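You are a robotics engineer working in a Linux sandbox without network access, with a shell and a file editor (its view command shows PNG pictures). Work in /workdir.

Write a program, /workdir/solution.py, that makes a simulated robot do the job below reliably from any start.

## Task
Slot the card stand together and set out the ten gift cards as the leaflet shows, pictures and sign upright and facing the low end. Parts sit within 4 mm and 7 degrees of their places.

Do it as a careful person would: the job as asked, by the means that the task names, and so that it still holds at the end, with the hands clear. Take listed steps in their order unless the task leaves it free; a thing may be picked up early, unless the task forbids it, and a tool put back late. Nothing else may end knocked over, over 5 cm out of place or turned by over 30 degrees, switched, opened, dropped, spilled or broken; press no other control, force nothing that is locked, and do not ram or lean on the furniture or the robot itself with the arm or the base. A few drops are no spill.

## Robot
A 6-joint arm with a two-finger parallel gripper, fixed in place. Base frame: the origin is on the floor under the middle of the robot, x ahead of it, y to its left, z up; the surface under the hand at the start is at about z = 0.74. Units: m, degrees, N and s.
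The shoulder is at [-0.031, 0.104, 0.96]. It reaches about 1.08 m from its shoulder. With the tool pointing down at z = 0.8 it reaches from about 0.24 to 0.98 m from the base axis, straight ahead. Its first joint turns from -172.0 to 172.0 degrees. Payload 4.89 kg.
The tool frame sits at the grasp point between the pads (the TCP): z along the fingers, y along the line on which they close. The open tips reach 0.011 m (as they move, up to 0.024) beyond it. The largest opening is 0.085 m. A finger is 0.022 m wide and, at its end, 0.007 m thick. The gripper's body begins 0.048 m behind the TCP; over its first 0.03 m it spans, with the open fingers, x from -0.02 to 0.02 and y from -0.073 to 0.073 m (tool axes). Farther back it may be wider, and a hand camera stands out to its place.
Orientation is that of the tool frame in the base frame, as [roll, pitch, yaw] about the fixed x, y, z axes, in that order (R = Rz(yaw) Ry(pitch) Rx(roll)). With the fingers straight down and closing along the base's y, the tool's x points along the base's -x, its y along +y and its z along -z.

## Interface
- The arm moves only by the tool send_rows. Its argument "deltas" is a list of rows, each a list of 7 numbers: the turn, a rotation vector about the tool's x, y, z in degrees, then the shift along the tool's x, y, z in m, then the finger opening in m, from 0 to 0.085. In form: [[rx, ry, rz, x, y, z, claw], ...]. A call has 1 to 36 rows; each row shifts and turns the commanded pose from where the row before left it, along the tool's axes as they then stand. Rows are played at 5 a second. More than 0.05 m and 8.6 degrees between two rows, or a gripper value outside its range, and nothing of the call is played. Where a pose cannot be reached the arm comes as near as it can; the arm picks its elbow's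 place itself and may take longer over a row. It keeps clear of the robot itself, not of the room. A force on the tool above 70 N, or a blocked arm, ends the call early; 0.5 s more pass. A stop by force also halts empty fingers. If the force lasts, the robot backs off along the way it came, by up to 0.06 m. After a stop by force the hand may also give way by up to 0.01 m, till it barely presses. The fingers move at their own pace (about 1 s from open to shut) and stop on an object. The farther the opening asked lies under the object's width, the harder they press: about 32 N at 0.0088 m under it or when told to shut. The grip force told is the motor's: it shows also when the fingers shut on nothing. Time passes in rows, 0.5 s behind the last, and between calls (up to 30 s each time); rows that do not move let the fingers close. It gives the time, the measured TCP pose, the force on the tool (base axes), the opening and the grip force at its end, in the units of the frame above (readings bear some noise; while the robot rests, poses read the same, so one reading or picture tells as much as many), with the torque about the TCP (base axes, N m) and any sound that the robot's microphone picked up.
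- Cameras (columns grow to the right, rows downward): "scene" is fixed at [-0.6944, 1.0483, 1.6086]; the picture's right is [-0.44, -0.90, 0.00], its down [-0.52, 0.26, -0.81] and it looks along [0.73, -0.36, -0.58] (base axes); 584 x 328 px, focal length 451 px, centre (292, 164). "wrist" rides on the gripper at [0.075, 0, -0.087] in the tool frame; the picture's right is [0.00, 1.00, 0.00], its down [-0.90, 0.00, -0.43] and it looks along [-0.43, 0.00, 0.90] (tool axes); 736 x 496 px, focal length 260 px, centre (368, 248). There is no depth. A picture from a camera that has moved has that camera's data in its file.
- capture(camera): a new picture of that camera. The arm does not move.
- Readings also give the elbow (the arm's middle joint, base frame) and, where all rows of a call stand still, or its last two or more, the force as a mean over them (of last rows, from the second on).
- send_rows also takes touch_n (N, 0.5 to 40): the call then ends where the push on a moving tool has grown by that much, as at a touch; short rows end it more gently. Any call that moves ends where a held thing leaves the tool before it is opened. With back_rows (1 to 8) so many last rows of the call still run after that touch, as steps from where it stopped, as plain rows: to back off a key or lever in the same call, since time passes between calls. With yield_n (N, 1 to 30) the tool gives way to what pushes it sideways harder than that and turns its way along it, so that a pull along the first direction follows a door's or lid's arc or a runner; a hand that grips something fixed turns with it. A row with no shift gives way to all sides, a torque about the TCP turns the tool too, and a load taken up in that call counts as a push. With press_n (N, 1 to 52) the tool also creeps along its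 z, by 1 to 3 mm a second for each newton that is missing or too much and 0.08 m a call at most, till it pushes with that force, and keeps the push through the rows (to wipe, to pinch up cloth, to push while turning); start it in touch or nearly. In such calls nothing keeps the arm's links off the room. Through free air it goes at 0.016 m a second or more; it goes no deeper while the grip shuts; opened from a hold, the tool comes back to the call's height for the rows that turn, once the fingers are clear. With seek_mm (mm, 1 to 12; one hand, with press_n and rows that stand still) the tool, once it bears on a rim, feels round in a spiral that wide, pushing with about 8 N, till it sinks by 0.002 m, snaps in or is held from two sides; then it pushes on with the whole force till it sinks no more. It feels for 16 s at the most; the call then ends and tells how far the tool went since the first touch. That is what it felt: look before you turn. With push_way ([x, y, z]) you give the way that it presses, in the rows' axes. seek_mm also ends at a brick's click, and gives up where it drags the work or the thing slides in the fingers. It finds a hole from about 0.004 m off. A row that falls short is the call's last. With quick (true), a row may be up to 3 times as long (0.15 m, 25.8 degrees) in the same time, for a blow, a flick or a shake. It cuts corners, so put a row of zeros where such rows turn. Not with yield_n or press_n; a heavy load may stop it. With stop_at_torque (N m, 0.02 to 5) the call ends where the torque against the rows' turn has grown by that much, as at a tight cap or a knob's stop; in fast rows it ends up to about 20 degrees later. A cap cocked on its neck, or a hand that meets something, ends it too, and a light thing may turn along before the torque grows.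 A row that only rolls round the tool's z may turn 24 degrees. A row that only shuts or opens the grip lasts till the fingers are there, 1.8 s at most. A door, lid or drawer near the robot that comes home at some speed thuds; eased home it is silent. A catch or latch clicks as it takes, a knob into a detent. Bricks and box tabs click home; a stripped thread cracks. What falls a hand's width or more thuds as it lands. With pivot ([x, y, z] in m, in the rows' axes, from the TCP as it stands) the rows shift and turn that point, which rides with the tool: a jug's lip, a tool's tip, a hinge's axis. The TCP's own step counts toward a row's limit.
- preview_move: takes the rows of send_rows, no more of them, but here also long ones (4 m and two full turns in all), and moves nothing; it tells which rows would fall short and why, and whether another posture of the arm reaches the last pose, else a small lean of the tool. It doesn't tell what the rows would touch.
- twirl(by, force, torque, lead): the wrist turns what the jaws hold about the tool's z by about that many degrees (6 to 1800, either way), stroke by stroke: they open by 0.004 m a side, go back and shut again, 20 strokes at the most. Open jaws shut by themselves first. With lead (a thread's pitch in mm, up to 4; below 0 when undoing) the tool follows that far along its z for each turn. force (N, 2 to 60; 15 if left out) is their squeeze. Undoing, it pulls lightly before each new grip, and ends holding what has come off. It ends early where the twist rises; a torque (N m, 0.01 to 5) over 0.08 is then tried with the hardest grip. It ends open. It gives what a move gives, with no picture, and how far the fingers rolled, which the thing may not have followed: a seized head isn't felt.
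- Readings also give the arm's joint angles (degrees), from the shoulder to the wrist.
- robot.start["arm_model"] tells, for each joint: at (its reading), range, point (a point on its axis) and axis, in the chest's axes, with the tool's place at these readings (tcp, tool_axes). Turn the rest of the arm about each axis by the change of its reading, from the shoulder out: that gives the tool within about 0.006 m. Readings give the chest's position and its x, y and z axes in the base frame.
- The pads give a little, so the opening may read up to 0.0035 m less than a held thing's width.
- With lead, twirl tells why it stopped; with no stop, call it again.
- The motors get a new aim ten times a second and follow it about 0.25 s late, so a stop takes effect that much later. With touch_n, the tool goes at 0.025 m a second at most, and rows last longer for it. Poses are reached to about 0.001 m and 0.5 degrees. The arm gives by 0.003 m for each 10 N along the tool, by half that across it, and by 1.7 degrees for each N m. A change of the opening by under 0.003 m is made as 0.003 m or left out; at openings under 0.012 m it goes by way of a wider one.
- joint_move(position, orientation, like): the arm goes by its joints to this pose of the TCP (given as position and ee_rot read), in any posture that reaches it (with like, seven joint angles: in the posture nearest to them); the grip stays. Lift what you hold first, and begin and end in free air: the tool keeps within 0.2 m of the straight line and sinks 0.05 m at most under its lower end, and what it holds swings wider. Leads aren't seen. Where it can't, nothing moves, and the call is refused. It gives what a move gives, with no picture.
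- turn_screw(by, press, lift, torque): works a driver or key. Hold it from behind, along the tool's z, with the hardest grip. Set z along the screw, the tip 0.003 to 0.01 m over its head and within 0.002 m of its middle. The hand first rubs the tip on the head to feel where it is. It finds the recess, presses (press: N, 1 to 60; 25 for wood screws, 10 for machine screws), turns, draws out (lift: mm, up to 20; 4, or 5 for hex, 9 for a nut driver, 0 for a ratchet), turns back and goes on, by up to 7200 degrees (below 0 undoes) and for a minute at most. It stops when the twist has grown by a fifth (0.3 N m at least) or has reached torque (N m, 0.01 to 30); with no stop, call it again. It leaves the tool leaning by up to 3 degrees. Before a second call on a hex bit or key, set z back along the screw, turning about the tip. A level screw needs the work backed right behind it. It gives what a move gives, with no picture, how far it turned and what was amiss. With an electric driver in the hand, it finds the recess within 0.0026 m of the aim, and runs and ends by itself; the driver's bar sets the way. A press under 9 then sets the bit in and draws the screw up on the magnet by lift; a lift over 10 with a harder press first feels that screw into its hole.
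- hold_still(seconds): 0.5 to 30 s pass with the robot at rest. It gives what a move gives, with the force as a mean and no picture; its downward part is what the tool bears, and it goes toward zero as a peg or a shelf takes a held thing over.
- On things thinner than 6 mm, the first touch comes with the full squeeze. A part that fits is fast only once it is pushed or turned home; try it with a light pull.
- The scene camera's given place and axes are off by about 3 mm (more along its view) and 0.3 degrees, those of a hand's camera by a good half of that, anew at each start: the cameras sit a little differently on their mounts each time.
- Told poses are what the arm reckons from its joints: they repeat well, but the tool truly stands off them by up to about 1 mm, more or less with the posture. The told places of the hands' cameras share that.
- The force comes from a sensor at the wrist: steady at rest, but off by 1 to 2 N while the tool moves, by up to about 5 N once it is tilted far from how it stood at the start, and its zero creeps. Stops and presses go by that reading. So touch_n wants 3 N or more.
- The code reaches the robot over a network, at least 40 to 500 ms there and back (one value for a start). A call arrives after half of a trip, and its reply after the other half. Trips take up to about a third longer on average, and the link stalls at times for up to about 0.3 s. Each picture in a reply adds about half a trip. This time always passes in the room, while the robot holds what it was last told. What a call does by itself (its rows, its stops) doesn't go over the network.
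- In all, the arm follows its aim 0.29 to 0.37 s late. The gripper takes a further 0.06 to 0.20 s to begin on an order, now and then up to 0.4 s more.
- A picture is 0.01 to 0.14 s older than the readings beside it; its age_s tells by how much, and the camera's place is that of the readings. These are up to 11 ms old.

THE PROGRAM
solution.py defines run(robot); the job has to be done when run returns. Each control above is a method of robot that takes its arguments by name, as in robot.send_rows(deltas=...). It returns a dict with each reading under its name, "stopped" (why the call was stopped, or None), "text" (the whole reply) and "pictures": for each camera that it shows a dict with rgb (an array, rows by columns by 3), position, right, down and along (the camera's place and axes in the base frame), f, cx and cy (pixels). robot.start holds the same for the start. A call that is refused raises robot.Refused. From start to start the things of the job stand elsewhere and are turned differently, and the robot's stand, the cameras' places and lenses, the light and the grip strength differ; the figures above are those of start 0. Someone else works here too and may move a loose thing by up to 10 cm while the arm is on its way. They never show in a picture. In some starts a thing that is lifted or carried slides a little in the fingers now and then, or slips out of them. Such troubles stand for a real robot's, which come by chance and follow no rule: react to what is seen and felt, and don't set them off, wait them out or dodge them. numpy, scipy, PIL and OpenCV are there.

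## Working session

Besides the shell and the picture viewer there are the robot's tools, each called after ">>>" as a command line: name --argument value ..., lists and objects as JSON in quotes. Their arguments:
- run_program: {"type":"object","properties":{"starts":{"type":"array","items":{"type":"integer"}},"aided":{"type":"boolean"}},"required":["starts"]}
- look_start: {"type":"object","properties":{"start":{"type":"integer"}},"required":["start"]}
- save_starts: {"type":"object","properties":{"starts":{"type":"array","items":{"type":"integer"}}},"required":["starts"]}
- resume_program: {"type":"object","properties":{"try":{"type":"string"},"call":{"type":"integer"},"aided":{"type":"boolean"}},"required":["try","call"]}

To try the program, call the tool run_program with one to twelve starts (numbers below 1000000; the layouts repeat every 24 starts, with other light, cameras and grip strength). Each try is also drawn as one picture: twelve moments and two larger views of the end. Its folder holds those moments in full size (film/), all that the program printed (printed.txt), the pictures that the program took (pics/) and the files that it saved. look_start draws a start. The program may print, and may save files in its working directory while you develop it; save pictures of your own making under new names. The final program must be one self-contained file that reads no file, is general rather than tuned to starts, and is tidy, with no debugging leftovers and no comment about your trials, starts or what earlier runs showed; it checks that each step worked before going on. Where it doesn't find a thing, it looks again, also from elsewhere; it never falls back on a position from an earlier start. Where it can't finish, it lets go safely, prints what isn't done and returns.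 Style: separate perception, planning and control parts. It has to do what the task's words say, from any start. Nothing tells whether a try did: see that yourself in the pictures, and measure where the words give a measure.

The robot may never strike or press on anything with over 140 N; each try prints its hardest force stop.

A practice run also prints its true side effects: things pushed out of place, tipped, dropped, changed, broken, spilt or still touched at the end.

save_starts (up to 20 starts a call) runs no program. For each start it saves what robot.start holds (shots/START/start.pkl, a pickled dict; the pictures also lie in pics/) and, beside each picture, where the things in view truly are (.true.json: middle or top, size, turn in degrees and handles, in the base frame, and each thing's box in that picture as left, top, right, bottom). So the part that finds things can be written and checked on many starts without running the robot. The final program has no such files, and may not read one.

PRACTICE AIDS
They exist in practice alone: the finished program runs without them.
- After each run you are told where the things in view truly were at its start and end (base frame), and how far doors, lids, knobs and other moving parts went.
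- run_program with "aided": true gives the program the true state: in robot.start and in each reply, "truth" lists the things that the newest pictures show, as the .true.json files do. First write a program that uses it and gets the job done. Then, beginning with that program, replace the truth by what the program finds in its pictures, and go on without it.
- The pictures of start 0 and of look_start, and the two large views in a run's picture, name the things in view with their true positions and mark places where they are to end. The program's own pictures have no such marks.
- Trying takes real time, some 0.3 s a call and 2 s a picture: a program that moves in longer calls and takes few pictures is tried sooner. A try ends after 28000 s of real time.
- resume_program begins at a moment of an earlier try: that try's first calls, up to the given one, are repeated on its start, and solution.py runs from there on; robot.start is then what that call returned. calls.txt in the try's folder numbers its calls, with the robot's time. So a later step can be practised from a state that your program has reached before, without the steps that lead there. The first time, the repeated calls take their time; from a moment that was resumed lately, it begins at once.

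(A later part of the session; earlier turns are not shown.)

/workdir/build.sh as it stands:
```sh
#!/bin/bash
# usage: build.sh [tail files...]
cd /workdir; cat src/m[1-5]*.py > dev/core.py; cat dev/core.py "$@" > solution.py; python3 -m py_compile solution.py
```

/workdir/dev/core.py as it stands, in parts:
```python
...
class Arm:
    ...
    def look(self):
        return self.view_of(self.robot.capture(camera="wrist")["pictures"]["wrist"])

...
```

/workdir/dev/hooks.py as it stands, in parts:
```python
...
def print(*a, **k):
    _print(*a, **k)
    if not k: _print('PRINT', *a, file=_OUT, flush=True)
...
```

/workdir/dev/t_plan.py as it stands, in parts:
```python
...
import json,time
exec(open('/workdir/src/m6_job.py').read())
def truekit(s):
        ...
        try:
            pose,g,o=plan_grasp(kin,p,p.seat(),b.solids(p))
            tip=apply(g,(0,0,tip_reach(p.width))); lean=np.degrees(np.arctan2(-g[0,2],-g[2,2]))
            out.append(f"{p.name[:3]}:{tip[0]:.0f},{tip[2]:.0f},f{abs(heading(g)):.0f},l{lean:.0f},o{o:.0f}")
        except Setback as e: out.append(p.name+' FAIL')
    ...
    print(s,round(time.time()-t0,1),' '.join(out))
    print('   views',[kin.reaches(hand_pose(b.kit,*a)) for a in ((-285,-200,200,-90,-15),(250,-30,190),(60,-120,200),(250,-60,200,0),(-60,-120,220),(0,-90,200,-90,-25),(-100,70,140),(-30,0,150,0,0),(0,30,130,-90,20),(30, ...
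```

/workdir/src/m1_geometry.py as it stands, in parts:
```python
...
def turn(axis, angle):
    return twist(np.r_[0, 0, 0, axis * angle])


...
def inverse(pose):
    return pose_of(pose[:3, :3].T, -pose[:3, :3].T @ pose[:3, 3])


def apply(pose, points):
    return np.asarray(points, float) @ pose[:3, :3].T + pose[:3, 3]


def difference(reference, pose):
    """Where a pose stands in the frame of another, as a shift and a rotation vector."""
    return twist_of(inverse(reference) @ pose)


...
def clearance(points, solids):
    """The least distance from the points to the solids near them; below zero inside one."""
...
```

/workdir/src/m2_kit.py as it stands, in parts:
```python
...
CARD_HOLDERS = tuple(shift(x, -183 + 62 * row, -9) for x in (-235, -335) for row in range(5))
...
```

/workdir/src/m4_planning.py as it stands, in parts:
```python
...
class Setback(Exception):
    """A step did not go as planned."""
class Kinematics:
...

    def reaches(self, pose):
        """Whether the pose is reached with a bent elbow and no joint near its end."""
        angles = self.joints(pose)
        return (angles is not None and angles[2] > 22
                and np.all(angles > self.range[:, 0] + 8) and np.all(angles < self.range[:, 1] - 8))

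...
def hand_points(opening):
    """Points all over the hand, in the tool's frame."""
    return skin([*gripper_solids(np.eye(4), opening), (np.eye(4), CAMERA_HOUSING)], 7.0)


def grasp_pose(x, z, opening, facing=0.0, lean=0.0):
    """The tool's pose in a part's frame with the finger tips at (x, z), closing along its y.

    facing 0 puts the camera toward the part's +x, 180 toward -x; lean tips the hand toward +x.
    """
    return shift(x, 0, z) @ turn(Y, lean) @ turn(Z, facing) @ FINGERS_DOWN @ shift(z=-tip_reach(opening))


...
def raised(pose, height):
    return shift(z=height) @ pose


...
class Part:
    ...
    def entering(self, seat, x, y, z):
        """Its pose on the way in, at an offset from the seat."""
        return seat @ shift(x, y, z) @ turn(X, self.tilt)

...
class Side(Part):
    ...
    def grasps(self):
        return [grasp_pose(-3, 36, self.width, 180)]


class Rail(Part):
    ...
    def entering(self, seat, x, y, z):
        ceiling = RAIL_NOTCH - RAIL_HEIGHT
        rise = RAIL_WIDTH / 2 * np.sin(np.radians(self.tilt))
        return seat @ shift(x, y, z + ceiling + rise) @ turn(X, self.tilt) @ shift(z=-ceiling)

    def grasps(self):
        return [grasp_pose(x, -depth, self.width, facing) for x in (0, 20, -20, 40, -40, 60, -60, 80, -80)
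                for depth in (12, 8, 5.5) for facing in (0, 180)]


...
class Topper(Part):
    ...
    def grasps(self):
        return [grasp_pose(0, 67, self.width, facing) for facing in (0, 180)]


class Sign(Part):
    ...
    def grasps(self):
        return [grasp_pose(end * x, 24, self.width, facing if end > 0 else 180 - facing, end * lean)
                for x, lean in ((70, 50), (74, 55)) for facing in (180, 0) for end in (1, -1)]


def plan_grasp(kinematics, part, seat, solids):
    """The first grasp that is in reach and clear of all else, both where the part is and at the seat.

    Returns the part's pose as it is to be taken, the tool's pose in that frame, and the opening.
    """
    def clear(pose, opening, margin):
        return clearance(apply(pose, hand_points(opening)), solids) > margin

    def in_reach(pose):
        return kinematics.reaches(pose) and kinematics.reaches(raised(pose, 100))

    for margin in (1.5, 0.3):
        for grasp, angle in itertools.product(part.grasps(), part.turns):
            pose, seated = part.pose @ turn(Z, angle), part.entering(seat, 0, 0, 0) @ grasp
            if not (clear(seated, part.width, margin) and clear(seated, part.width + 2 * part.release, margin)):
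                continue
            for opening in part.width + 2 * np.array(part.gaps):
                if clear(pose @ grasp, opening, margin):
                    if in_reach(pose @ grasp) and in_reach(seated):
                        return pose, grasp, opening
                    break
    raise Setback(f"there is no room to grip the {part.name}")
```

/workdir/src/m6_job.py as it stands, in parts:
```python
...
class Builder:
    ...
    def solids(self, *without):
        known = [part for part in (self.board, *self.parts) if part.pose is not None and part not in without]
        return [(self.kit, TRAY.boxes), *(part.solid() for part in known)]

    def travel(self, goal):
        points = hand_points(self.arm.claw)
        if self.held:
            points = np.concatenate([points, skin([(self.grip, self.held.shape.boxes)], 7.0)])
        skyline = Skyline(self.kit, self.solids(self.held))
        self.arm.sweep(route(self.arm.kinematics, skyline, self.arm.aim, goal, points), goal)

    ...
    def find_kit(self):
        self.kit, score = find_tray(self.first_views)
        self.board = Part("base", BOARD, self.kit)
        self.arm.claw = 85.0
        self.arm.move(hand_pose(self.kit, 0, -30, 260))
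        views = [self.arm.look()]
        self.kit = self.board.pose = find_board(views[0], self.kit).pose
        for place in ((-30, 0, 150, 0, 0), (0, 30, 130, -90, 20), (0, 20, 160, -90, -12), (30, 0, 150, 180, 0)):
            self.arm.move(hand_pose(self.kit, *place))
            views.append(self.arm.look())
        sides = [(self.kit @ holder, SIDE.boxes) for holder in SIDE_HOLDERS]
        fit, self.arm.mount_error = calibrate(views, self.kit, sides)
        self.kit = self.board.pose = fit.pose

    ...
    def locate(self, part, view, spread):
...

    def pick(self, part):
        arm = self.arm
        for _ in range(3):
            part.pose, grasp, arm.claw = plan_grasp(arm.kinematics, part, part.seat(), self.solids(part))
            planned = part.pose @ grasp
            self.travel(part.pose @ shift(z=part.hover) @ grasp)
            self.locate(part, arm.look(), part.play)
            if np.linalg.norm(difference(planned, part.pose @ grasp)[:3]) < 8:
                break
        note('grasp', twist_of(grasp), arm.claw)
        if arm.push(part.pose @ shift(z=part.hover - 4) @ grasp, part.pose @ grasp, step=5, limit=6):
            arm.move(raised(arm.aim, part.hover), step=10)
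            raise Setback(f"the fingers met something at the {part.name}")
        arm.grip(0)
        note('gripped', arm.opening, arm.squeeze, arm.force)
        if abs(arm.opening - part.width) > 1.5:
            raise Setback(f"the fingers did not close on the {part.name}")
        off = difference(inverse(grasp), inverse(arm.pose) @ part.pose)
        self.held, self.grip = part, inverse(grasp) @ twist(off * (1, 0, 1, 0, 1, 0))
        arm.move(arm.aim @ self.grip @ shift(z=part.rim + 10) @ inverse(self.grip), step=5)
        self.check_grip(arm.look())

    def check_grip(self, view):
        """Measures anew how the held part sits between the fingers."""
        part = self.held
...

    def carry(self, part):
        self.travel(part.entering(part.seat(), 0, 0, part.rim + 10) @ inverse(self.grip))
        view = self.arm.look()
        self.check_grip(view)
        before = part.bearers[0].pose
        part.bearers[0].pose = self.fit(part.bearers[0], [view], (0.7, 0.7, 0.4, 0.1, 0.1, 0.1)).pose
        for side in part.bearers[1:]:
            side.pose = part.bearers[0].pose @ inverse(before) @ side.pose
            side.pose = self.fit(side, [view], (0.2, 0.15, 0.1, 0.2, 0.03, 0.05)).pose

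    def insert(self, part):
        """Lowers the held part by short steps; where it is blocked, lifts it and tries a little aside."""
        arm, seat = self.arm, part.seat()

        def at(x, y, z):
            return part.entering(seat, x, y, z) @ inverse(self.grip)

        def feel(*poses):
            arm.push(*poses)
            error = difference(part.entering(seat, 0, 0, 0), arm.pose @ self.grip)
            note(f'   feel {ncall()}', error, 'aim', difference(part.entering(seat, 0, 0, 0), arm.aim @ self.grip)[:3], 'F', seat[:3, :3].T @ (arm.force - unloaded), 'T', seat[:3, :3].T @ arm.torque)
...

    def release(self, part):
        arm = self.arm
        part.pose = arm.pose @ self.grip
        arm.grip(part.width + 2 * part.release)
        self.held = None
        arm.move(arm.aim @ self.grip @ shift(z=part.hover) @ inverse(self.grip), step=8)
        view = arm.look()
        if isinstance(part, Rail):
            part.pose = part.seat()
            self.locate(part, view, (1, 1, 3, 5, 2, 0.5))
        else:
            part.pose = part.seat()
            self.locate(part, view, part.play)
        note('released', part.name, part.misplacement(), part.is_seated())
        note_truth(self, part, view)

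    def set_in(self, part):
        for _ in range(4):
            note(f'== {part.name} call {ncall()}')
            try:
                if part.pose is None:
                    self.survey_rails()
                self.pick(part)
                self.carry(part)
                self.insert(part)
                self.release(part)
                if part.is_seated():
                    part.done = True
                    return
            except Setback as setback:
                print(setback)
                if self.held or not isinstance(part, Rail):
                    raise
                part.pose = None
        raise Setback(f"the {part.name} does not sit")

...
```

```bash
cd /workdir && python3 - <<'E'
p='/workdir/src/m4_planning.py'; s=open(p).read()
s=s.replace("def reaches(self, pose):","def reaches(self, pose, bend=22.0):").replace("angles[2] > 22","angles[2] > bend")
s=s.replace("kinematics.reaches(raised(pose, 100))","kinematics.reaches(raised(pose, 100), bend=14)")
s=s.replace("for depth in (12, 8, 5.5)","for depth in (12, 7, 5.5)")
s=s.replace("return [grasp_pose(0, 67, self.width, facing) for facing in (0, 180)]","return [grasp_pose(0, 67, self.width, facing, lean) for lean in (0, 15, 25) for facing in (0, 180)]")
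s=s.replace("for facing in (180, 0) for end in (1, -1)]","for facing in (180, 0) for end in (-1, 1)]")
a=s.index("def plan_grasp(")
s=s[:a]+'''def plan_grasp(kinematics, part, start, seat, solids, margin):
    """The first grasp that is in reach and clear of all else, both at the part's start and at the seat.

    Returns the part's pose as it is to be taken, the tool's pose in that frame and the opening; or None.
    """
    def clear(pose, opening):
        return clearance(apply(pose, hand_points(opening)), solids) > margin

    def in_reach(pose):
        return kinematics.reaches(pose) and kinematics.reaches(raised(pose, 100), bend=14)

    for grasp in part.grasps():
        seated = part.entering(seat, 0, 0, 0) @ grasp
        if clear(seated, part.width) and clear(seated, part.width + 2 * part.release) and in_reach(seated):
            for angle, gap in itertools.product(part.turns, part.gaps):
                pose, opening = start @ turn(Z, angle), part.width + 2 * gap
                if clear(pose @ grasp, opening) and in_reach(pose @ grasp):
                    return pose, grasp, opening
    return None


def plan_move(kinematics, part, solids, stopovers):
    """Where to take the part next and how: to its seat, or to a stopover where the grasp can be changed."""
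    for margin in (1.5, 0.3):
        plan = plan_grasp(kinematics, part, part.pose, part.seat(), solids, margin)
        if plan:
            return None, *plan
        for stopover in stopovers:
            plan = plan_grasp(kinematics, part, part.pose, stopover, solids, margin)
            if plan and plan_grasp(kinematics, part, stopover, part.seat(), solids, margin + 1):
                return stopover, *plan
    raise Setback(f"there is no room to grip the {part.name}")


'''
open(p,'w').write(s)

p='/workdir/src/m6_job.py'; s=open(p).read()
s=s.replace("(0, 30, 130, -90, 20)","(0, -10, 130, -90, 15)")
s=s.replace('''            part.pose, grasp, arm.claw = plan_grasp(arm.kinematics, part, part.seat(), self.solids(part))
''','''            stopover, part.pose, grasp, arm.claw = plan_move(arm.kinematics, part, self.solids(part), self.stopovers(part))
''')
s=s.replace('''        self.check_grip(arm.look())

''','''        self.check_grip(arm.look())
        return stopover

''')
s=s.replace('''    def pick(self, part):''','''    def stopovers(self, part):
        """The empty card holders, if the part is a card."""
        cards = [card.pose[:3, 3] for card in self.parts if isinstance(card, Card)]
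        holders = [self.kit @ holder for holder in CARD_HOLDERS if isinstance(part, Card)]
        return [holder for holder in holders if np.linalg.norm(cards - holder[:3, 3], axis=1).min() > 40]

    def pick(self, part):''')
s=s.replace('''    def carry(self, part):
        self.travel(part.entering(part.seat(), 0, 0, part.rim + 10) @ inverse(self.grip))
        view = self.arm.look()
        self.check_grip(view)
''','''    def carry(self, part, seat):
        self.travel(part.entering(seat, 0, 0, part.rim + 10) @ inverse(self.grip))
        view = self.arm.look()
        self.check_grip(view)
        return view

    def check_seat(self, part, view):
''')
s=s.replace("def insert(self, part):","def insert(self, part, seat):").replace("arm, seat = self.arm, part.seat()","arm = self.arm")
s=s.replace("def release(self, part):","def release(self, part, seat):")
s=s.replace('''        if isinstance(part, Rail):
            part.pose = part.seat()
            self.locate(part, view, (1, 1, 3, 5, 2, 0.5))
        else:
            part.pose = part.seat()
            self.locate(part, view, part.play)
''','''        part.pose = seat
        self.locate(part, view, (1, 1, 3, 5, 2, 0.5) if isinstance(part, Rail) else part.play)
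''')
s=s.replace('''                self.pick(part)
                self.carry(part)
                self.insert(part)
                self.release(part)
''','''                stopover = self.pick(part)
                seat = part.seat() if stopover is None else stopover
                view = self.carry(part, seat)
                if stopover is None:
                    self.check_seat(part, view)
                    seat = part.seat()
                self.insert(part, seat)
                self.release(part, seat)
''')
open(p,'w').write(s)
p='/workdir/dev/t_plan.py'; s=open(p).read()
s=s.replace("pose,g,o=plan_grasp(kin,p,p.seat(),b.solids(p))","st,pose,g,o=plan_move(kin,p,b.solids(p),b.stopovers(p))").replace('''o{o:.0f}")''','''o{o:.0f}"+('' if st is None else ' RELAY'+str(difference(b.kit,st)[:2].round())))''').replace("(0,30,130,-90,20)","(0,-10,130,-90,15)").replace("print('   views',[","print('   views',all([").replace("(30,0,150,180,0))])","(30,0,150,180,0))]))")
open(p,'w').write(s)
E
./build.sh src/m6_job.py dev/hooks.py; python3 dev/t_plan.py 0 3 4 6 16 18
```

```text
0 1.5 lef:-3,36,f180,l-0,o24 rig:-3,36,f180,l-0,o24 soc:0,-12,f0,l-0,o38 fou:0,-7,f0,l-0,o38 thr:0,-7,f0,l-0,o38 red:0,73,f0,l-0,o20 bla:0,73,f0,l-0,o20 whi:0,73,f0,l-0,o20 blu:0,73,f0,l-0,o20 pur:0,73,f0,l-0,o20 ora:0,77,f180,l15,o20 tea:0,73,f0,l-0,o20 pin:0,77,f0,l15,o20 gre:0,73,f0,l-0,o20 yel:0,73,f0,l25,o20 RELAY[-235. -183.] lef:0,67,f0,l-0,o24 rig:0,67,f0,l-0,o24 sig:-70,24,f0,l-50,o24
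   views True
3 3.0 lef:-3,36,f180,l-0,o24 rig:-3,36,f180,l-0,o24 soc:0,-12,f0,l-0,o38 fou:0,-7,f0,l-0,o38 thr:0,-7,f0,l-0,o38 red:0,73,f0,l15,o20 bla:0,73,f0,l-0,o20 whi:0,73,f0,l-0,o20 blu:0,73,f0,l-0,o20 pur:0,73,f0,l-0,o20 ora:0,73,f180,l25,o20 RELAY[-235. -183.] tea:0,73,f0,l-0,o20 pin:0,73,f0,l25,o20 RELAY[-235. -183.] gre:0,73,f0,l-0,o20 yel:0,73,f0,l45,o20 RELAY[-235. -183.] lef:0,67,f0,l15,o24 rig:0,67,f0,l-0,o24 sig:70,24,f180,l50,o24
   views True
4 2.3 lef:-3,36,f180,l-0,o24 rig:-3,36,f180,l-0,o24 soc:0,-12,f0,l-0,o38 fou:20,-7,f0,l-0,o38 thr:0,-7,f0,l-0,o38 red:0,73,f0,l-0,o20 bla:0,73,f0,l-0,o20 whi:0,73,f0,l-0,o20 blu:0,73,f0,l-0,o20 pur:0,77,f0,l15,o20 ora:0,77,f180,l15,o20 tea:0,73,f0,l-0,o20 pin:0,77,f0,l15,o20 gre:0,73,f0,l-0,o20 yel:0,73,f0,l35,o20 RELAY[-235. -183.] lef:0,67,f0,l-0,o24 rig:0,67,f0,l-0,o24 sig:-70,24,f0,l-50,o24
   views True
6 0.6 lef:-3,36,f180,l-0,o24 rig:-3,36,f180,l-0,o24 soc:0,-12,f0,l-0,o38 fou:0,-7,f0,l-0,o38 thr:0,-7,f0,l-0,o38 red:0,73,f0,l-0,o20 bla:0,73,f0,l-0,o20 whi:0,73,f0,l-0,o20 blu:0,73,f0,l-0,o20 pur:0,73,f0,l-0,o20 ora:0,73,f0,l-0,o20 tea:0,73,f0,l-0,o20 pin:0,73,f0,l-0,o20 gre:0,73,f0,l-0,o20 yel:0,77,f0,l15,o20 lef:0,67,f0,l-0,o24 rig:0,67,f0,l-0,o24 sig:-70,24,f0,l-50,o24
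   views True
16 0.6 lef:-3,36,f180,l-0,o24 rig:-3,36,f180,l-0,o24 soc:0,-12,f0,l-0,o38 fou:0,-7,f0,l-0,o38 thr:0,-7,f0,l-0,o38 red:0,73,f0,l-0,o20 bla:0,73,f0,l-0,o20 whi:0,73,f0,l-0,o20 blu:0,73,f0,l-0,o20 pur:0,73,f0,l-0,o20 ora:0,73,f0,l-0,o20 tea:0,73,f0,l-0,o20 pin:0,73,f0,l-0,o20 gre:0,73,f0,l-0,o20 yel:0,77,f0,l15,o20 lef:0,67,f0,l-0,o24 rig:0,67,f0,l-0,o24 sig:-70,24,f0,l-50,o24
   views True
18 2.5 lef:-3,36,f180,l-0,o24 rig:-3,36,f180,l-0,o24 soc:0,-12,f0,l-0,o38 fou:0,-7,f0,l-0,o38 thr:0,-7,f0,l-0,o38 red:0,73,f0,l-0,o20 bla:0,73,f0,l-0,o20 whi:0,73,f0,l-0,o20 blu:0,73,f0,l-0,o20 pur:0,77,f0,l15,o20 ora:0,77,f180,l15,o20 tea:0,73,f0,l-0,o20 pin:0,73,f0,l25,o20 RELAY[-235. -183.] gre:0,73,f0,l-0,o20 yel:0,73,f0,l35,o20 RELAY[-235. -183.] lef:0,67,f0,l-0,o24 rig:0,67,f0,l-0,o24 sig:-70,24,f0,l-50,o24
   views True
```

>>> run_program --starts '[6]' --aided true

```text
start 6: the program crashed; ended at 381 s after 170 calls; force stops 0; side effects: none; picture: runs/011_start6/film.png
truly, at the start (base frame, m): stepped side middle [0.185, 0.564, 0.814], turned -135.0 degrees; stepped side middle [0.31, 0.44, 0.814], turned 45.0 degrees; three slot rail middle [0.503, 0.395, 0.765], turned 45.0 degrees; four slot rail middle [0.542, 0.356, 0.765], turned 45.0 degrees; socket rail middle [0.463, 0.435, 0.765], turned 45.0 degrees; pink gift card middle [0.131, 0.859, 0.802], turned -45.0 degrees; green gift card middle [0.114, 0.7, 0.802], turned -45.0 degrees; yellow gift card middle [0.174, 0.903, 0.802], turned -45.0 degrees; blue gift card middle [0.07, 0.656, 0.802], turned -45.0 degrees; purple gift card middle [0.087, 0.815, 0.802], turned -45.0 degrees; orange gift card middle [0.245, 0.832, 0.802], turned -45.0 degrees; teal gift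 card middle [-0.001, 0.727, 0.802], turned -45.0 degrees; red gift card middle [0.201, 0.788, 0.802], turned -45.0 degrees; black gift card middle [0.043, 0.771, 0.802], turned -45.0 degrees; white gift card middle [0.157, 0.744, 0.802], turned -45.0 degrees; stand sign middle [0.54, 0.271, 0.775], turned -135.0 degrees
truly, at the end (base frame, m): stepped side middle [0.3, 0.696, 0.814], turned -45.0 degrees; stepped side middle [0.442, 0.555, 0.814], turned -45.0 degrees; three slot rail middle [0.337, 0.592, 0.785], turned -45.0 degrees; four slot rail middle [0.37, 0.625, 0.827], turned -45.0 degrees; socket rail middle [0.404, 0.658, 0.869], turned 135.0 degrees; pink gift card middle [0.132, 0.86, 0.802], turned -45.0 degrees; green gift card middle [0.115, 0.701, 0.802], turned -45.0 degrees; yellow gift card middle [0.175, 0.904, 0.802], turned -45.0 degrees; blue gift card middle [0.071, 0.658, 0.802], turned -45.0 degrees; purple gift card middle [0.088, 0.816, 0.802], turned -45.0 degrees; orange gift card middle [0.246, 0.833, 0.802], turned -45.0 degrees; teal gift card middle [0.0, 0.728, 0.802], turned -45.0 degrees; red gift card middle [0.202, 0.789, 0.802], turned -45.0 degrees; black gift card middle [0.044, 0.772, 0.802], turned -45.0 degrees; white gift card middle [0.158, 0.745, 0.802], turned -45.0 degrees; stand sign middle [0.54, 0.271, 0.775], turned -135.0 degrees
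there is no room to grip the three slot rail
calls 170 views 47 real 395
Traceback (most recent call last):
  File "solution.py", line 1280, in run
    try: _run(_Spy(robot))
         ~~~~^^^^^^^^^^^^^
  File "solution.py", line 1210, in run
    builder.build()
    ~~~~~~~~~~~~~^^
  File "solution.py", line 1199, in build
    self.set_in(part)
    ~~~~~~~~~~~^^^^^^
  File "solution.py", line 1171, in set_in
    stopover = self.pick(part)
  File "solution.py", line 1080, in pick
    stopover, part.pose, grasp, arm.claw = plan_move(arm.kinematics, part, self.solids(part), self.stopovers(part))
                                           ~~~~~~~~~^^^^^^^^^^^^^^^^^^^^^^^^^^^^^^^^^^^^^^^^^^^^^^^^^^^^^^^^^^^^^^^
  File "solution.py", line 872, in plan_move
    plan = plan_grasp(kinematics, part, part.pose, part.seat(), solids, margin)
  File "solution.py", line 863, in plan_grasp
    pose, opening = start @ turn(Z, angle), part.width + 2 * gap
                    ~~~~~~^~~~~~~~~~~~~~~~
ValueError: matmul: Input operand 0 does not have enough dimensions (has 0, gufunc core with signature (n?,k),(k,m?)->(n?,m?) requires 1)
```

```bash
cd /workdir && cat runs/011_start6/notes.txt | cut -c1-260 | head -200
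```

```text
      fit#0 BOARD v[2] d=[-1.26 -0.34  0.08  0.01 -0.    0.14] sup=1.00 [(107, 107), (88, 88), (0, 0)]
      fit#1 CARD v[7] d=[-0.11 -0.23  0.14 -2.79 -0.1  -0.16] sup=0.93 [(26, 26), (0, 0), (39, 42)]
      fit#2 CARD v[7] d=[-0.23 -0.05 -0.1  -1.83 -0.15  0.04] sup=0.50 [(11, 22), (0, 0), (32, 36)]
      fit#3 CARD v[7] d=[-0.19 -0.04  0.11 -3.52 -0.01 -0.09] sup=0.78 [(14, 18), (0, 0), (28, 30)]
      fit#4 CARD v[7] d=[-0.28  0.01 -0.01 -2.46 -0.03 -0.  ] sup=0.74 [(16, 16), (0, 0), (17, 23)]
      fit#5 CARD v[7] d=[-0.24  0.03  0.02 -3.31  0.03 -0.02] sup=1.00 [(14, 14), (0, 0), (20, 20)]
      fit#6 CARD v[7] d=[-0.12 -0.41  0.17 -3.22  0.06  0.12] sup=0.86 [(26, 26), (0, 0), (36, 42)]
      fit#7 CARD v[7] d=[-0.3  -0.19  0.05 -2.8   0.13  0.01] sup=0.50 [(11, 22), (0, 0), (33, 36)]
      fit#8 CARD v[7] d=[-0.24 -0.06  0.02 -2.86  0.06  0.02] sup=0.56 [(10, 18), (0, 0), (28, 30)]
      fit#9 CARD v[7] d=[-0.13 -0.01 -0.01 -2.66  0.06 -0.01] sup=0.65 [(16, 16), (0, 0), (15, 23)]
      fit#10 CARD v[7] d=[-0.22  0.    0.03 -3.18 -0.04  0.03] sup=0.90 [(14, 14), (0, 0), (18, 20)]
cards ['blue', 'green', 'white', 'red', 'orange', 'teal', 'black', 'purple', 'pink', 'yellow'] 0.08129196158181361
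      fit#11 three slot rail v[8] d=[-1.35  0.02  0.1   0.01  0.    0.11] sup=0.44 [(67, 142), (4, 9), (0, 0)]
      fit#12 socket rail v[8] d=[-0.64 -0.18  0.08  0.02  0.   -0.01] sup=0.91 [(148, 162), (15, 15), (0, 0)]
      fit#13 three slot rail v[8] d=[-0.64 -0.27  0.07 -0.01  0.01  0.01] sup=0.92 [(144, 156), (9, 9), (0, 0)]
      fit#14 four slot rail v[8] d=[ 0.33 -0.27 -0.08  0.02  0.   -0.01] sup=0.80 [(139, 174), (10, 10), (0, 0)]
== left side call 14
      fit#15 SIDE v[9] d=[-0.06  0.54  0.25  0.27 -0.03  0.1 ] sup=0.86 [(46, 50), (19, 22), (49, 52)]
grasp [ -3.    -0.    60.15   0.   180.     0.  ] 24.0
gripped 6.0 34.9 [-0.7 -0.3  0.2]
      fit#16 SIDE v[10] d=[ 0.37  0.13  0.28 -0.03  0.16 -0.04] sup=0.94 [(34, 36), (21, 21), (28, 28)]
      truth-belief [ 1.45 -0.2  -1.11] yaw -90.0 tilt 0 believed 0.5
      fit#17 SIDE v[11] d=[ 0.02 -0.01  0.12 -0.01 -0.32 -0.08] sup=0.83 [(30, 36), (22, 22), (28, 28)]
      truth-belief [-0.45 -0.93 -1.03] yaw -90.0 tilt 0 believed 0.4
      fit#18 BOARD v[11] d=[ 0.38 -0.02 -0.03 -0.02  0.04 -0.03] sup=0.95 [(194, 195), (110, 116), (0, 0)]
   feel 24 [-0.08  0.62  5.63  0.21  0.02  0.09] aim [-0.03  0.03  6.  ] F [-0.28 -1.13  0.  ] T [0.14 0.01 0.02]
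   feel 25 [-0.36  0.47  3.53  0.21  0.02  0.09] aim [-0.04  0.03  3.5 ] F [ 0.   -0.14 -0.2 ] T [0.03 0.06 0.03]
   feel 26 [-0.29  0.54  1.53  0.21  0.02  0.09] aim [0.04 0.03 1.  ] F [-0.99  0.28 -0.3 ] T [-0.05 -0.08  0.  ]
   feel 27 [ 0.2   0.25  0.54  0.21 -0.18 -0.01] aim [ 0.03  0.03 -1.5 ] F [-0.99  0.43  2.5 ] T [-0.06 -0.37  0.02]
   feel 28 [-0.07  0.32  0.53  0.21  0.02 -0.01] aim [ 0.02  0.04 -4.  ] F [-1.34  0.08  9.2 ] T [-0.07  0.24  0.01]
      fit#19 SIDE v[12] d=[ 0.36  0.59 -0.   -0.    0.   -0.18] sup=0.95 [(51, 51), (21, 22), (52, 52)]
released left side [ 0.36  0.59 -0.   -0.    0.   -0.18] True
      truth-belief [-0.07 -1.74 -0.22] yaw -89.8 tilt 0 believed 0.0
== right side call 32
      fit#20 SIDE v[13] d=[-0.27 -0.65  0.02 -0.01  0.09  0.11] sup=0.79 [(43, 51), (19, 24), (52, 52)]
grasp [ -3.    -0.    60.15   0.   180.     0.  ] 24.0
gripped 6.0 34.7 [ 0.3 -0.3  0.6]
      fit#21 SIDE v[14] d=[-0.68 -0.04 -0.02 -0.18 -0.02 -0.27] sup=0.82 [(36, 36), (18, 22), (28, 28)]
      truth-belief [-1.11 -0.31 -0.28] yaw -89.6 tilt 0 believed 0.2
      fit#22 SIDE v[15] d=[ 0.02  0.12  0.06  0.04 -0.07  0.07] sup=0.80 [(36, 36), (16, 20), (28, 28)]
      truth-belief [-0.91 -1.08 -0.45] yaw -90.1 tilt 0 believed 0.2
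      fit#23 BOARD v[15] d=[-0.3   0.08 -0.14  0.05  0.06  0.03] sup=0.94 [(177, 188), (69, 69), (0, 0)]
   feel 42 [-0.08 -0.09  6.16 -0.06 -0.16  0.08] aim [-0.01 -0.02  5.99] F [ 0.21 -1.34  0.8 ] T [ 0.01 -0.04 -0.01]
   feel 43 [-0.25 -0.16  3.56 -0.06 -0.06  0.08] aim [-0.02 -0.01  3.49] F [ 0.42 -1.41  0.8 ] T [0.07 0.01 0.01]
   feel 44 [-0.04 -0.1   1.26 -0.06 -0.06  0.08] aim [-0.03 -0.01  0.99] F [-0.07 -1.34  0.3 ] T [ 0.09 -0.05  0.02]
   feel 45 [-0.19 -0.1   0.16 -0.06 -0.06  0.08] aim [-0.04 -0.   -1.51] F [-0.85 -1.12  4.4 ] T [ 0.08 -0.11  0.01]
      fit#24 SIDE v[16] d=[-0.43  0.18  0.23 -0.09  0.05 -0.13] sup=0.83 [(49, 51), (20, 24), (49, 52)]
released right side [-0.43  0.18  0.23 -0.09  0.05 -0.13] True
      truth-belief [-0.06 -1.76 -0.04] yaw -89.9 tilt 0 believed 0.0
      fit#25 BOARD v[17, 18] d=[-0.06 -0.27  0.06 -0.01 -0.01  0.02] sup=0.96 [(206, 206), (150, 156), (0, 0)]
      fit#26 SIDE v[17, 18] d=[-0.02  0.39  0.06  0.08 -0.12  0.11] sup=0.83 [(149, 152), (47, 49), (76, 92)]
inspect left side [ 0.63  0.6   0.03  0.02 -0.08 -0.13] 0.8260869565217391 True
      fit#27 SIDE v[17, 18] d=[-0.14  0.04 -0.39 -0.03  0.03 -0.  ] sup=0.87 [(136, 142), (46, 50), (81, 93)]
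inspect right side [-0.35  0.16 -0.23 -0.11  0.07 -0.15] 0.8709677419354839 True
== socket rail call 53
      fit#28 socket rail v[19] d=[-0.13  0.34  0.44 -0.11 -0.03  0.02] sup=0.98 [(225, 230), (9, 9), (0, 0)]
grasp [  0.     0.    11.83 180.     0.     0.  ] 38.0
gripped 24.0 36.2 [0.  0.1 1. ]
      fit#29 socket rail v[20] d=[ 0.05 -0.23  0.   -0.   -0.11 -0.29] sup=1.00 [(208, 208), (11, 11), (0, 0)]
      truth-belief [ 1.14  1.1  -0.56] yaw 180.0 tilt 0 believed 0.1
      fit#30 socket rail v[21] d=[-0.03 -0.01 -0.   -0.01  0.02  0.01] sup=0.75 [(155, 208), (11, 11), (0, 0)]
      truth-belief [ 1.31 -0.53 -1.07] yaw -179.8 tilt 8 believed 7.9
      fit#31 BOARD v[21] d=[-0.05  0.17  0.05  0.03 -0.08 -0.01] sup=0.98 [(110, 110), (60, 61), (0, 0)]
      fit#32 SIDE v[21] d=[-0.1  -0.03 -0.01 -0.06 -0.01  0.01] sup=0.88 [(19, 19), (4, 4), (7, 8)]
      fit#33 SIDE v[21] d=[ 0.08 -0.17 -0.   -0.08  0.01  0.02] sup=0.84 [(54, 58), (16, 19), (27, 32)]
   feel 63 [ 0.23  1.15  6.22  0.01 -0.4   0.05] aim [0.03 0.7  5.26] F [ 0.49 -0.49  2.4 ] T [ 0.07 -0.25 -0.04]
   feel 64 [ 0.56  0.62  5.29  0.12 -0.59  0.08] aim [0.03 0.5  3.76] F [ 0.35 -0.63  3.5 ] T [ 0.09 -0.36 -0.05]
   feel 65 [ 0.04  0.05  3.65  0.22 -0.48  0.17] aim [0.03 0.1  0.56] F [ 0.63 -0.06  7.2 ] T [ 0.05 -0.22 -0.01]
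   feel 66 [ 0.74 -0.2   0.34 -0.09  0.22  0.17] aim [ 0.53 -0.19 -1.04] F [ 0.85 -1.27  3.9 ] T [-0.06  0.19  0.03]
      fit#34 socket rail v[22] d=[-0.07 -0.99  0.51  3.21 -0.13  0.16] sup=0.88 [(203, 232), (9, 9), (0, 0)]
released socket rail [-0.07 -0.99  0.51  3.21 -0.13  0.16] False
      truth-belief [ 1.7  -0.33 -0.94] yaw 179.8 tilt 0 believed 3.3
== socket rail call 70
      fit#35 socket rail v[23] d=[ 0.13  0.16  0.42  0.07 -0.04 -0.02] sup=0.90 [(206, 230), (9, 9), (0, 0)]
grasp [  0.     0.    11.83 180.     0.     0.  ] 38.0
gripped 24.5 35.9 [ 0.1 -0.2  0.9]
      fit#36 socket rail v[24] d=[ 0.46  0.04 -0.4  -0.08  0.25 -0.07] sup=0.79 [(164, 208), (11, 11), (0, 0)]
      truth-belief [ 1.66 -1.13 -1.15] yaw -179.9 tilt 0 believed 3.4
      fit#37 socket rail v[25] d=[-0.03  0.01 -0.03 -0.05 -0.05  0.  ] sup=0.74 [(155, 209), (11, 11), (0, 0)]
      truth-belief [ 1.38 -0.38 -0.95] yaw -179.9 tilt 5 believed 8.0
      fit#38 BOARD v[25] d=[ 0.14  0.02 -0.03  0.05 -0.04 -0.02] sup=0.95 [(110, 110), (56, 59), (0, 0)]
      fit#39 SIDE v[25] d=[-0.23 -0.04  0.   -0.05 -0.    0.01] sup=0.75 [(18, 18), (2, 3), (6, 8)]
      fit#40 SIDE v[25] d=[-0.17 -0.11  0.02  0.13  0.01  0.01] sup=0.78 [(56, 59), (14, 18), (25, 31)]
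   feel 80 [ 0.31  0.96  4.92 -0.16 -0.15 -0.12] aim [0.03 0.72 5.2 ] F [ 0.42 -0.56  0.4 ] T [0.08 0.08 0.02]
   feel 81 [ 0.45  0.65  3.75 -0.16 -0.15 -0.12] aim [0.03 0.52 3.8 ] F [ 0.07 -0.21  0.1 ] T [0.04 0.03 0.02]
   feel 82 [ 0.38  0.4   1.46 -0.16 -0.13 -0.02] aim [0.04 0.23 1.3 ] F [-0.07  0.07 -0.  ] T [0.04 0.   0.02]
   feel 83 [ 0.24  0.19 -0.02 -0.16 -0.13 -0.02] aim [-0.04 -0.16 -1.2 ] F [0.35 0.22 3.6 ] T [-0.02  0.08  0.03]
      fit#41 socket rail v[26] d=[-0.38 -0.82  0.42  4.55 -0.21  0.05] sup=0.94 [(217, 230), (9, 9), (0, 0)]
released socket rail [-0.38 -0.82  0.42  4.55 -0.21  0.05] False
      truth-belief [ 1.06 -1.19 -0.81] yaw 179.9 tilt 0 believed 4.7
== socket rail call 87
      fit#42 socket rail v[27] d=[-0.15 -0.11 -0.13 -0.45  0.14 -0.07] sup=0.91 [(210, 230), (9, 9), (0, 0)]
grasp [  0.     0.    11.83 180.     0.     0.  ] 38.0
gripped 24.5 35.9 [0.3 0.2 1. ]
      fit#43 socket rail v[28] d=[ 0.55  0.08  0.28 -0.06  0.02 -0.09] sup=0.76 [(158, 209), (11, 11), (0, 0)]
      truth-belief [ 1.33 -0.95 -0.77] yaw -179.9 tilt 1 believed 4.1
      fit#44 socket rail v[29] d=[ 0.    0.01  0.06 -0.06  0.03 -0.01] sup=0.74 [(155, 209), (11, 11), (0, 0)]
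      truth-belief [ 1.95 -1.06 -1.11] yaw -179.9 tilt 5 believed 7.9
      fit#45 BOARD v[29] d=[-0.12 -0.03 -0.06  0.03 -0.03  0.01] sup=1.00 [(110, 110), (54, 54), (0, 0)]
      fit#46 SIDE v[29] d=[-0.29  0.02  0.03 -0.08 -0.    0.  ] sup=0.88 [(19, 19), (3, 3), (7, 8)]
      fit#47 SIDE v[29] d=[ 0.07 -0.04  0.01  0.08  0.02  0.  ] sup=0.74 [(60, 64), (14, 19), (27, 32)]
   feel 97 [0.15 0.25 5.53 0.04 0.34 0.06] aim [-0.02  0.71  5.26] F [0.14 0.85 0.3 ] T [-0.01 -0.01  0.06]
   feel 98 [-0.03  0.6   4.97  0.04  0.52 -0.07] aim [-0.02  0.51  3.76] F [0.57 0.86 2.9 ] T [-0.04  0.11  0.06]
   feel 99 [ 0.22  0.31  2.2   0.24 -0.37  0.06] aim [-0.01  0.02  0.26] F [ 0.57 -0.41  5.5 ] T [-0.   -0.17  0.04]
   feel 100 [ 0.06  0.92  2.12  0.44 -0.27  0.05] aim [ 0.5  -0.37 -2.44] F [ 0.22  0.8  10.  ] T [-0.08 -0.19  0.04]
   feel 101 [-0.22  0.72  2.04  0.24 -0.27  0.05] aim [-0.5  -0.37 -2.54] F [ 0.22 -1.04  9.7 ] T [-0.14 -0.14  0.04]
   feel 102 [ 0.94  0.66  0.12  0.24  0.61 -0.18] aim [ 1.   -0.37 -2.63] F [ 0.78 -1.04  6.3 ] T [-0.08  0.4   0.01]
      fit#48 socket rail v[30] d=[ 0.9  -0.87  0.44  3.91 -0.06  0.01] sup=0.95 [(218, 230), (9, 9), (0, 0)]
released socket rail [ 0.9  -0.87  0.44  3.91 -0.06  0.01] False
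      truth-belief [ 1.39 -0.83 -0.82] yaw 180.0 tilt 0 believed 4.1
== socket rail call 106
      fit#49 socket rail v[31] d=[-0.19 -0.02  0.05 -0.26  0.11 -0.02] sup=0.91 [(209, 230), (9, 9), (0, 0)]
grasp [  0.     0.    11.83 180.     0.     0.  ] 38.0
gripped 24.5 36.0 [ 0.  -0.2  0.7]
      fit#50 socket rail v[32] d=[ 0.33  0.05 -0.22 -0.08  0.   -0.13] sup=0.78 [(163, 208), (11, 11), (0, 0)]
      truth-belief [ 1.42 -0.59 -0.62] yaw -179.9 tilt 1 believed 3.8
      fit#51 socket rail v[33] d=[-0.05  0.01 -0.   -0.04 -0.13  0.02] sup=0.74 [(153, 208), (11, 11), (0, 0)]
      truth-belief [ 1.45 -0.01 -1.16] yaw -179.9 tilt 5 believed 8.2
      fit#52 BOARD v[33] d=[ 0.01 -0.03  0.18  0.03 -0.01 -0.  ] sup=1.00 [(111, 111), (54, 54), (0, 0)]
      fit#53 SIDE v[33] d=[-0.24 -0.08 -0.02  0.05 -0.    0.01] sup=0.88 [(19, 19), (4, 4), (7, 8)]
      fit#54 SIDE v[33] d=[-0.07 -0.23  0.01  0.02  0.01  0.02] sup=0.84 [(61, 66), (16, 19), (30, 32)]
   feel 116 [ 0.1   0.47  5.84 -0.01  0.24  0.01] aim [0.01 0.76 5.22] F [0.57 0.29 1.6 ] T [0.   0.18 0.11]
   feel 117 [ 0.15  0.57  5.02 -0.01  0.33 -0.11] aim [0.   0.57 3.72] F [0.92 0.08 3.6 ] T [0.01 0.23 0.07]
   feel 118 [-0.09  0.58  1.99  0.1  -0.56  0.02] aim [-0.01  0.07  0.32] F [0.14 0.44 3.5 ] T [-0.01 -0.3   0.06]
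   feel 119 [ 0.2   0.51 -0.02  0.09  0.44 -0.02] aim [ 0.48 -0.42 -2.69] F [ 0.15 -0.41  5.4 ] T [-0.03  0.21  0.06]
      fit#55 socket rail v[34] d=[ 0.23 -0.32  0.19  2.19 -0.06  0.08] sup=0.97 [(226, 232), (9, 9), (0, 0)]
released socket rail [ 0.23 -0.32  0.19  2.19 -0.06  0.08] True
      truth-belief [ 1.86 -0.82 -0.8 ] yaw 179.9 tilt 0 believed 2.4
== four slot rail call 123
      fit#56 four slot rail v[35] d=[-0.3  -0.22  0.26 -0.36 -0.1   0.  ] sup=0.93 [(235, 253), (8, 8), (0, 0)]
grasp [  0.     0.    16.83 180.     0.     0.  ] 38.0
gripped 24.0 36.0 [0.2 0.  0.4]
      fit#57 four slot rail v[36] d=[-0.05 -0.18 -0.1  -0.    0.07 -0.06] sup=1.00 [(216, 216), (8, 8), (0, 0)]
      truth-belief [-0.1  -0.38 -0.39] yaw -0.0 tilt 0 believed 0.5
      fit#58 four slot rail v[37] d=[ 0.03 -0.14  0.1   0.01 -0.12 -0.02] sup=0.76 [(164, 215), (8, 8), (0, 0)]
      truth-belief [ 1.49 -0.57 -0.95] yaw 0.1 tilt 9 believed 8.2
      fit#59 BOARD v[37] d=[-0.16 -0.02 -0.13  0.05  0.02  0.02] sup=0.98 [(149, 149), (43, 44), (0, 0)]
      fit#60 SIDE v[37] d=[-0.01  0.02  0.01 -0.05 -0.   -0.  ] sup=0.00 [(3, 3), (1, 1), (1, 1)]
      fit#61 SIDE v[37] d=[ 0.2  -0.11  0.05 -0.06  0.02  0.01] sup=0.80 [(47, 59), (17, 21), (54, 60)]
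   feel 135 [ 0.18  0.65  4.93  0.17  0.15 -0.13] aim [-0.01  0.75  5.25] F [ 0.85 -0.   -0.8 ] T [0.01 0.1  0.01]
   feel 136 [-0.    0.44  3.95  0.17  0.06 -0.12] aim [-0.01  0.55  3.75] F [ 0.64 -0.07  0.6 ] T [0.01 0.   0.02]
   feel 137 [ 0.19  0.19  2.27  0.17 -0.13  0.01] aim [-0.01  0.15  1.25] F [ 0.21 -0.2   2.8 ] T [ 0.07 -0.16  0.04]
   feel 138 [ 0.05  1.39  3.63  0.67  0.35 -0.16] aim [-0.01 -0.35 -2.45] F [ 0.5   0.12 11.4 ] T [ 0.18  0.15 -0.  ]
   feel 139 [ 0.74 -0.28  0.52  0.17  0.17 -0.03] aim [ 0.49 -0.15 -1.05] F [0.43 0.58 3.4 ] T [0.04 0.03 0.08]
      fit#62 four slot rail v[38] d=[ 0.22 -0.59  0.23 -1.67 -0.01 -0.07] sup=0.75 [(188, 250), (8, 8), (0, 0)]
released four slot rail [ 0.22 -0.59  0.23 -1.67 -0.01 -0.07] True
      truth-belief [ 1.33 -0.37 -0.6 ] yaw 0.0 tilt 0 believed 1.4
== three slot rail call 143
      fit#63 three slot rail v[39] d=[-0.04 -0.18  0.56 -0.14 -0.16  0.01] sup=0.98 [(225, 230), (9, 9), (0, 0)]
grasp [  0.     0.    16.83 180.     0.     0.  ] 38.0
gripped 24.0 35.7 [0.1 0.2 0.9]
      fit#64 three slot rail v[40] d=[-0.08 -0.21 -0.11 -0.01 -0.1  -0.16] sup=1.00 [(207, 207), (11, 11), (0, 0)]
      truth-belief [-0.52 -0.73 -0.79] yaw -0.0 tilt 0 believed 0.4
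      fit#65 three slot rail v[41] d=[-0.01  0.01 -0.07  0.01  0.   -0.01] sup=0.88 [(183, 207), (11, 11), (0, 0)]
      truth-belief [ 1.56 -0.84 -0.89] yaw -0.1 tilt 9 believed 8.4
      fit#66 BOARD v[41] d=[ 0.26  0.09 -0.44 -0.03 -0.07 -0.04] sup=0.96 [(134, 138), (25, 26), (0, 0)]
      fit#67 SIDE v[41] d=[-0.07  0.05  0.02 -0.03  0.   -0.  ] sup=0.00 [(1, 4), (1, 1), (1, 3)]
      fit#68 SIDE v[41] d=[-0.03  0.12  0.03  0.09  0.    0.05] sup=0.70 [(21, 30), (7, 10), (82, 96)]
   feel 155 [ 0.42  0.89  5.28 -0.1  -0.12  0.13] aim [-0.02  0.71  5.29] F [-0.21 -0.5  -0.6 ] T [ 0.04 -0.04  0.  ]
   feel 156 [ 0.49  0.48  3.93 -0.1  -0.12  0.13] aim [-0.02  0.51  3.79] F [-0.   -0.28 -0.1 ] T [ 0.01 -0.01  0.  ]
   feel 157 [ 0.35  0.41  1.51 -0.1  -0.12  0.13] aim [-0.03  0.21  1.29] F [ 0.28 -0.71  0.1 ] T [0.06 0.04 0.01]
   feel 158 [ 0.29  0.48  1.   -0.1   0.08  0.1 ] aim [-0.03 -0.19 -1.21] F [ 0.22 -1.05  4.  ] T [-0.04  0.09  0.05]
      fit#69 three slot rail v[42] d=[-0.14 -0.85  1.4   0.51 -0.02 -0.01] sup=0.93 [(211, 228), (9, 9), (0, 0)]
released three slot rail [-0.14 -0.85  1.4   0.51 -0.02 -0.01] False
      truth-belief [ 1.48 -0.38 -1.16] yaw 0.0 tilt 0 believed 0.7
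== three slot rail call 162
PRINT there is no room to grip the three slot rail
== three slot rail call 162
      fit#70 three slot rail v[43] d=[-1.27 -0.06  0.07  0.01  0.    0.08] sup=0.44 [(70, 142), (4, 9), (0, 0)]
PRINT calls 170 views 47 real 395
```

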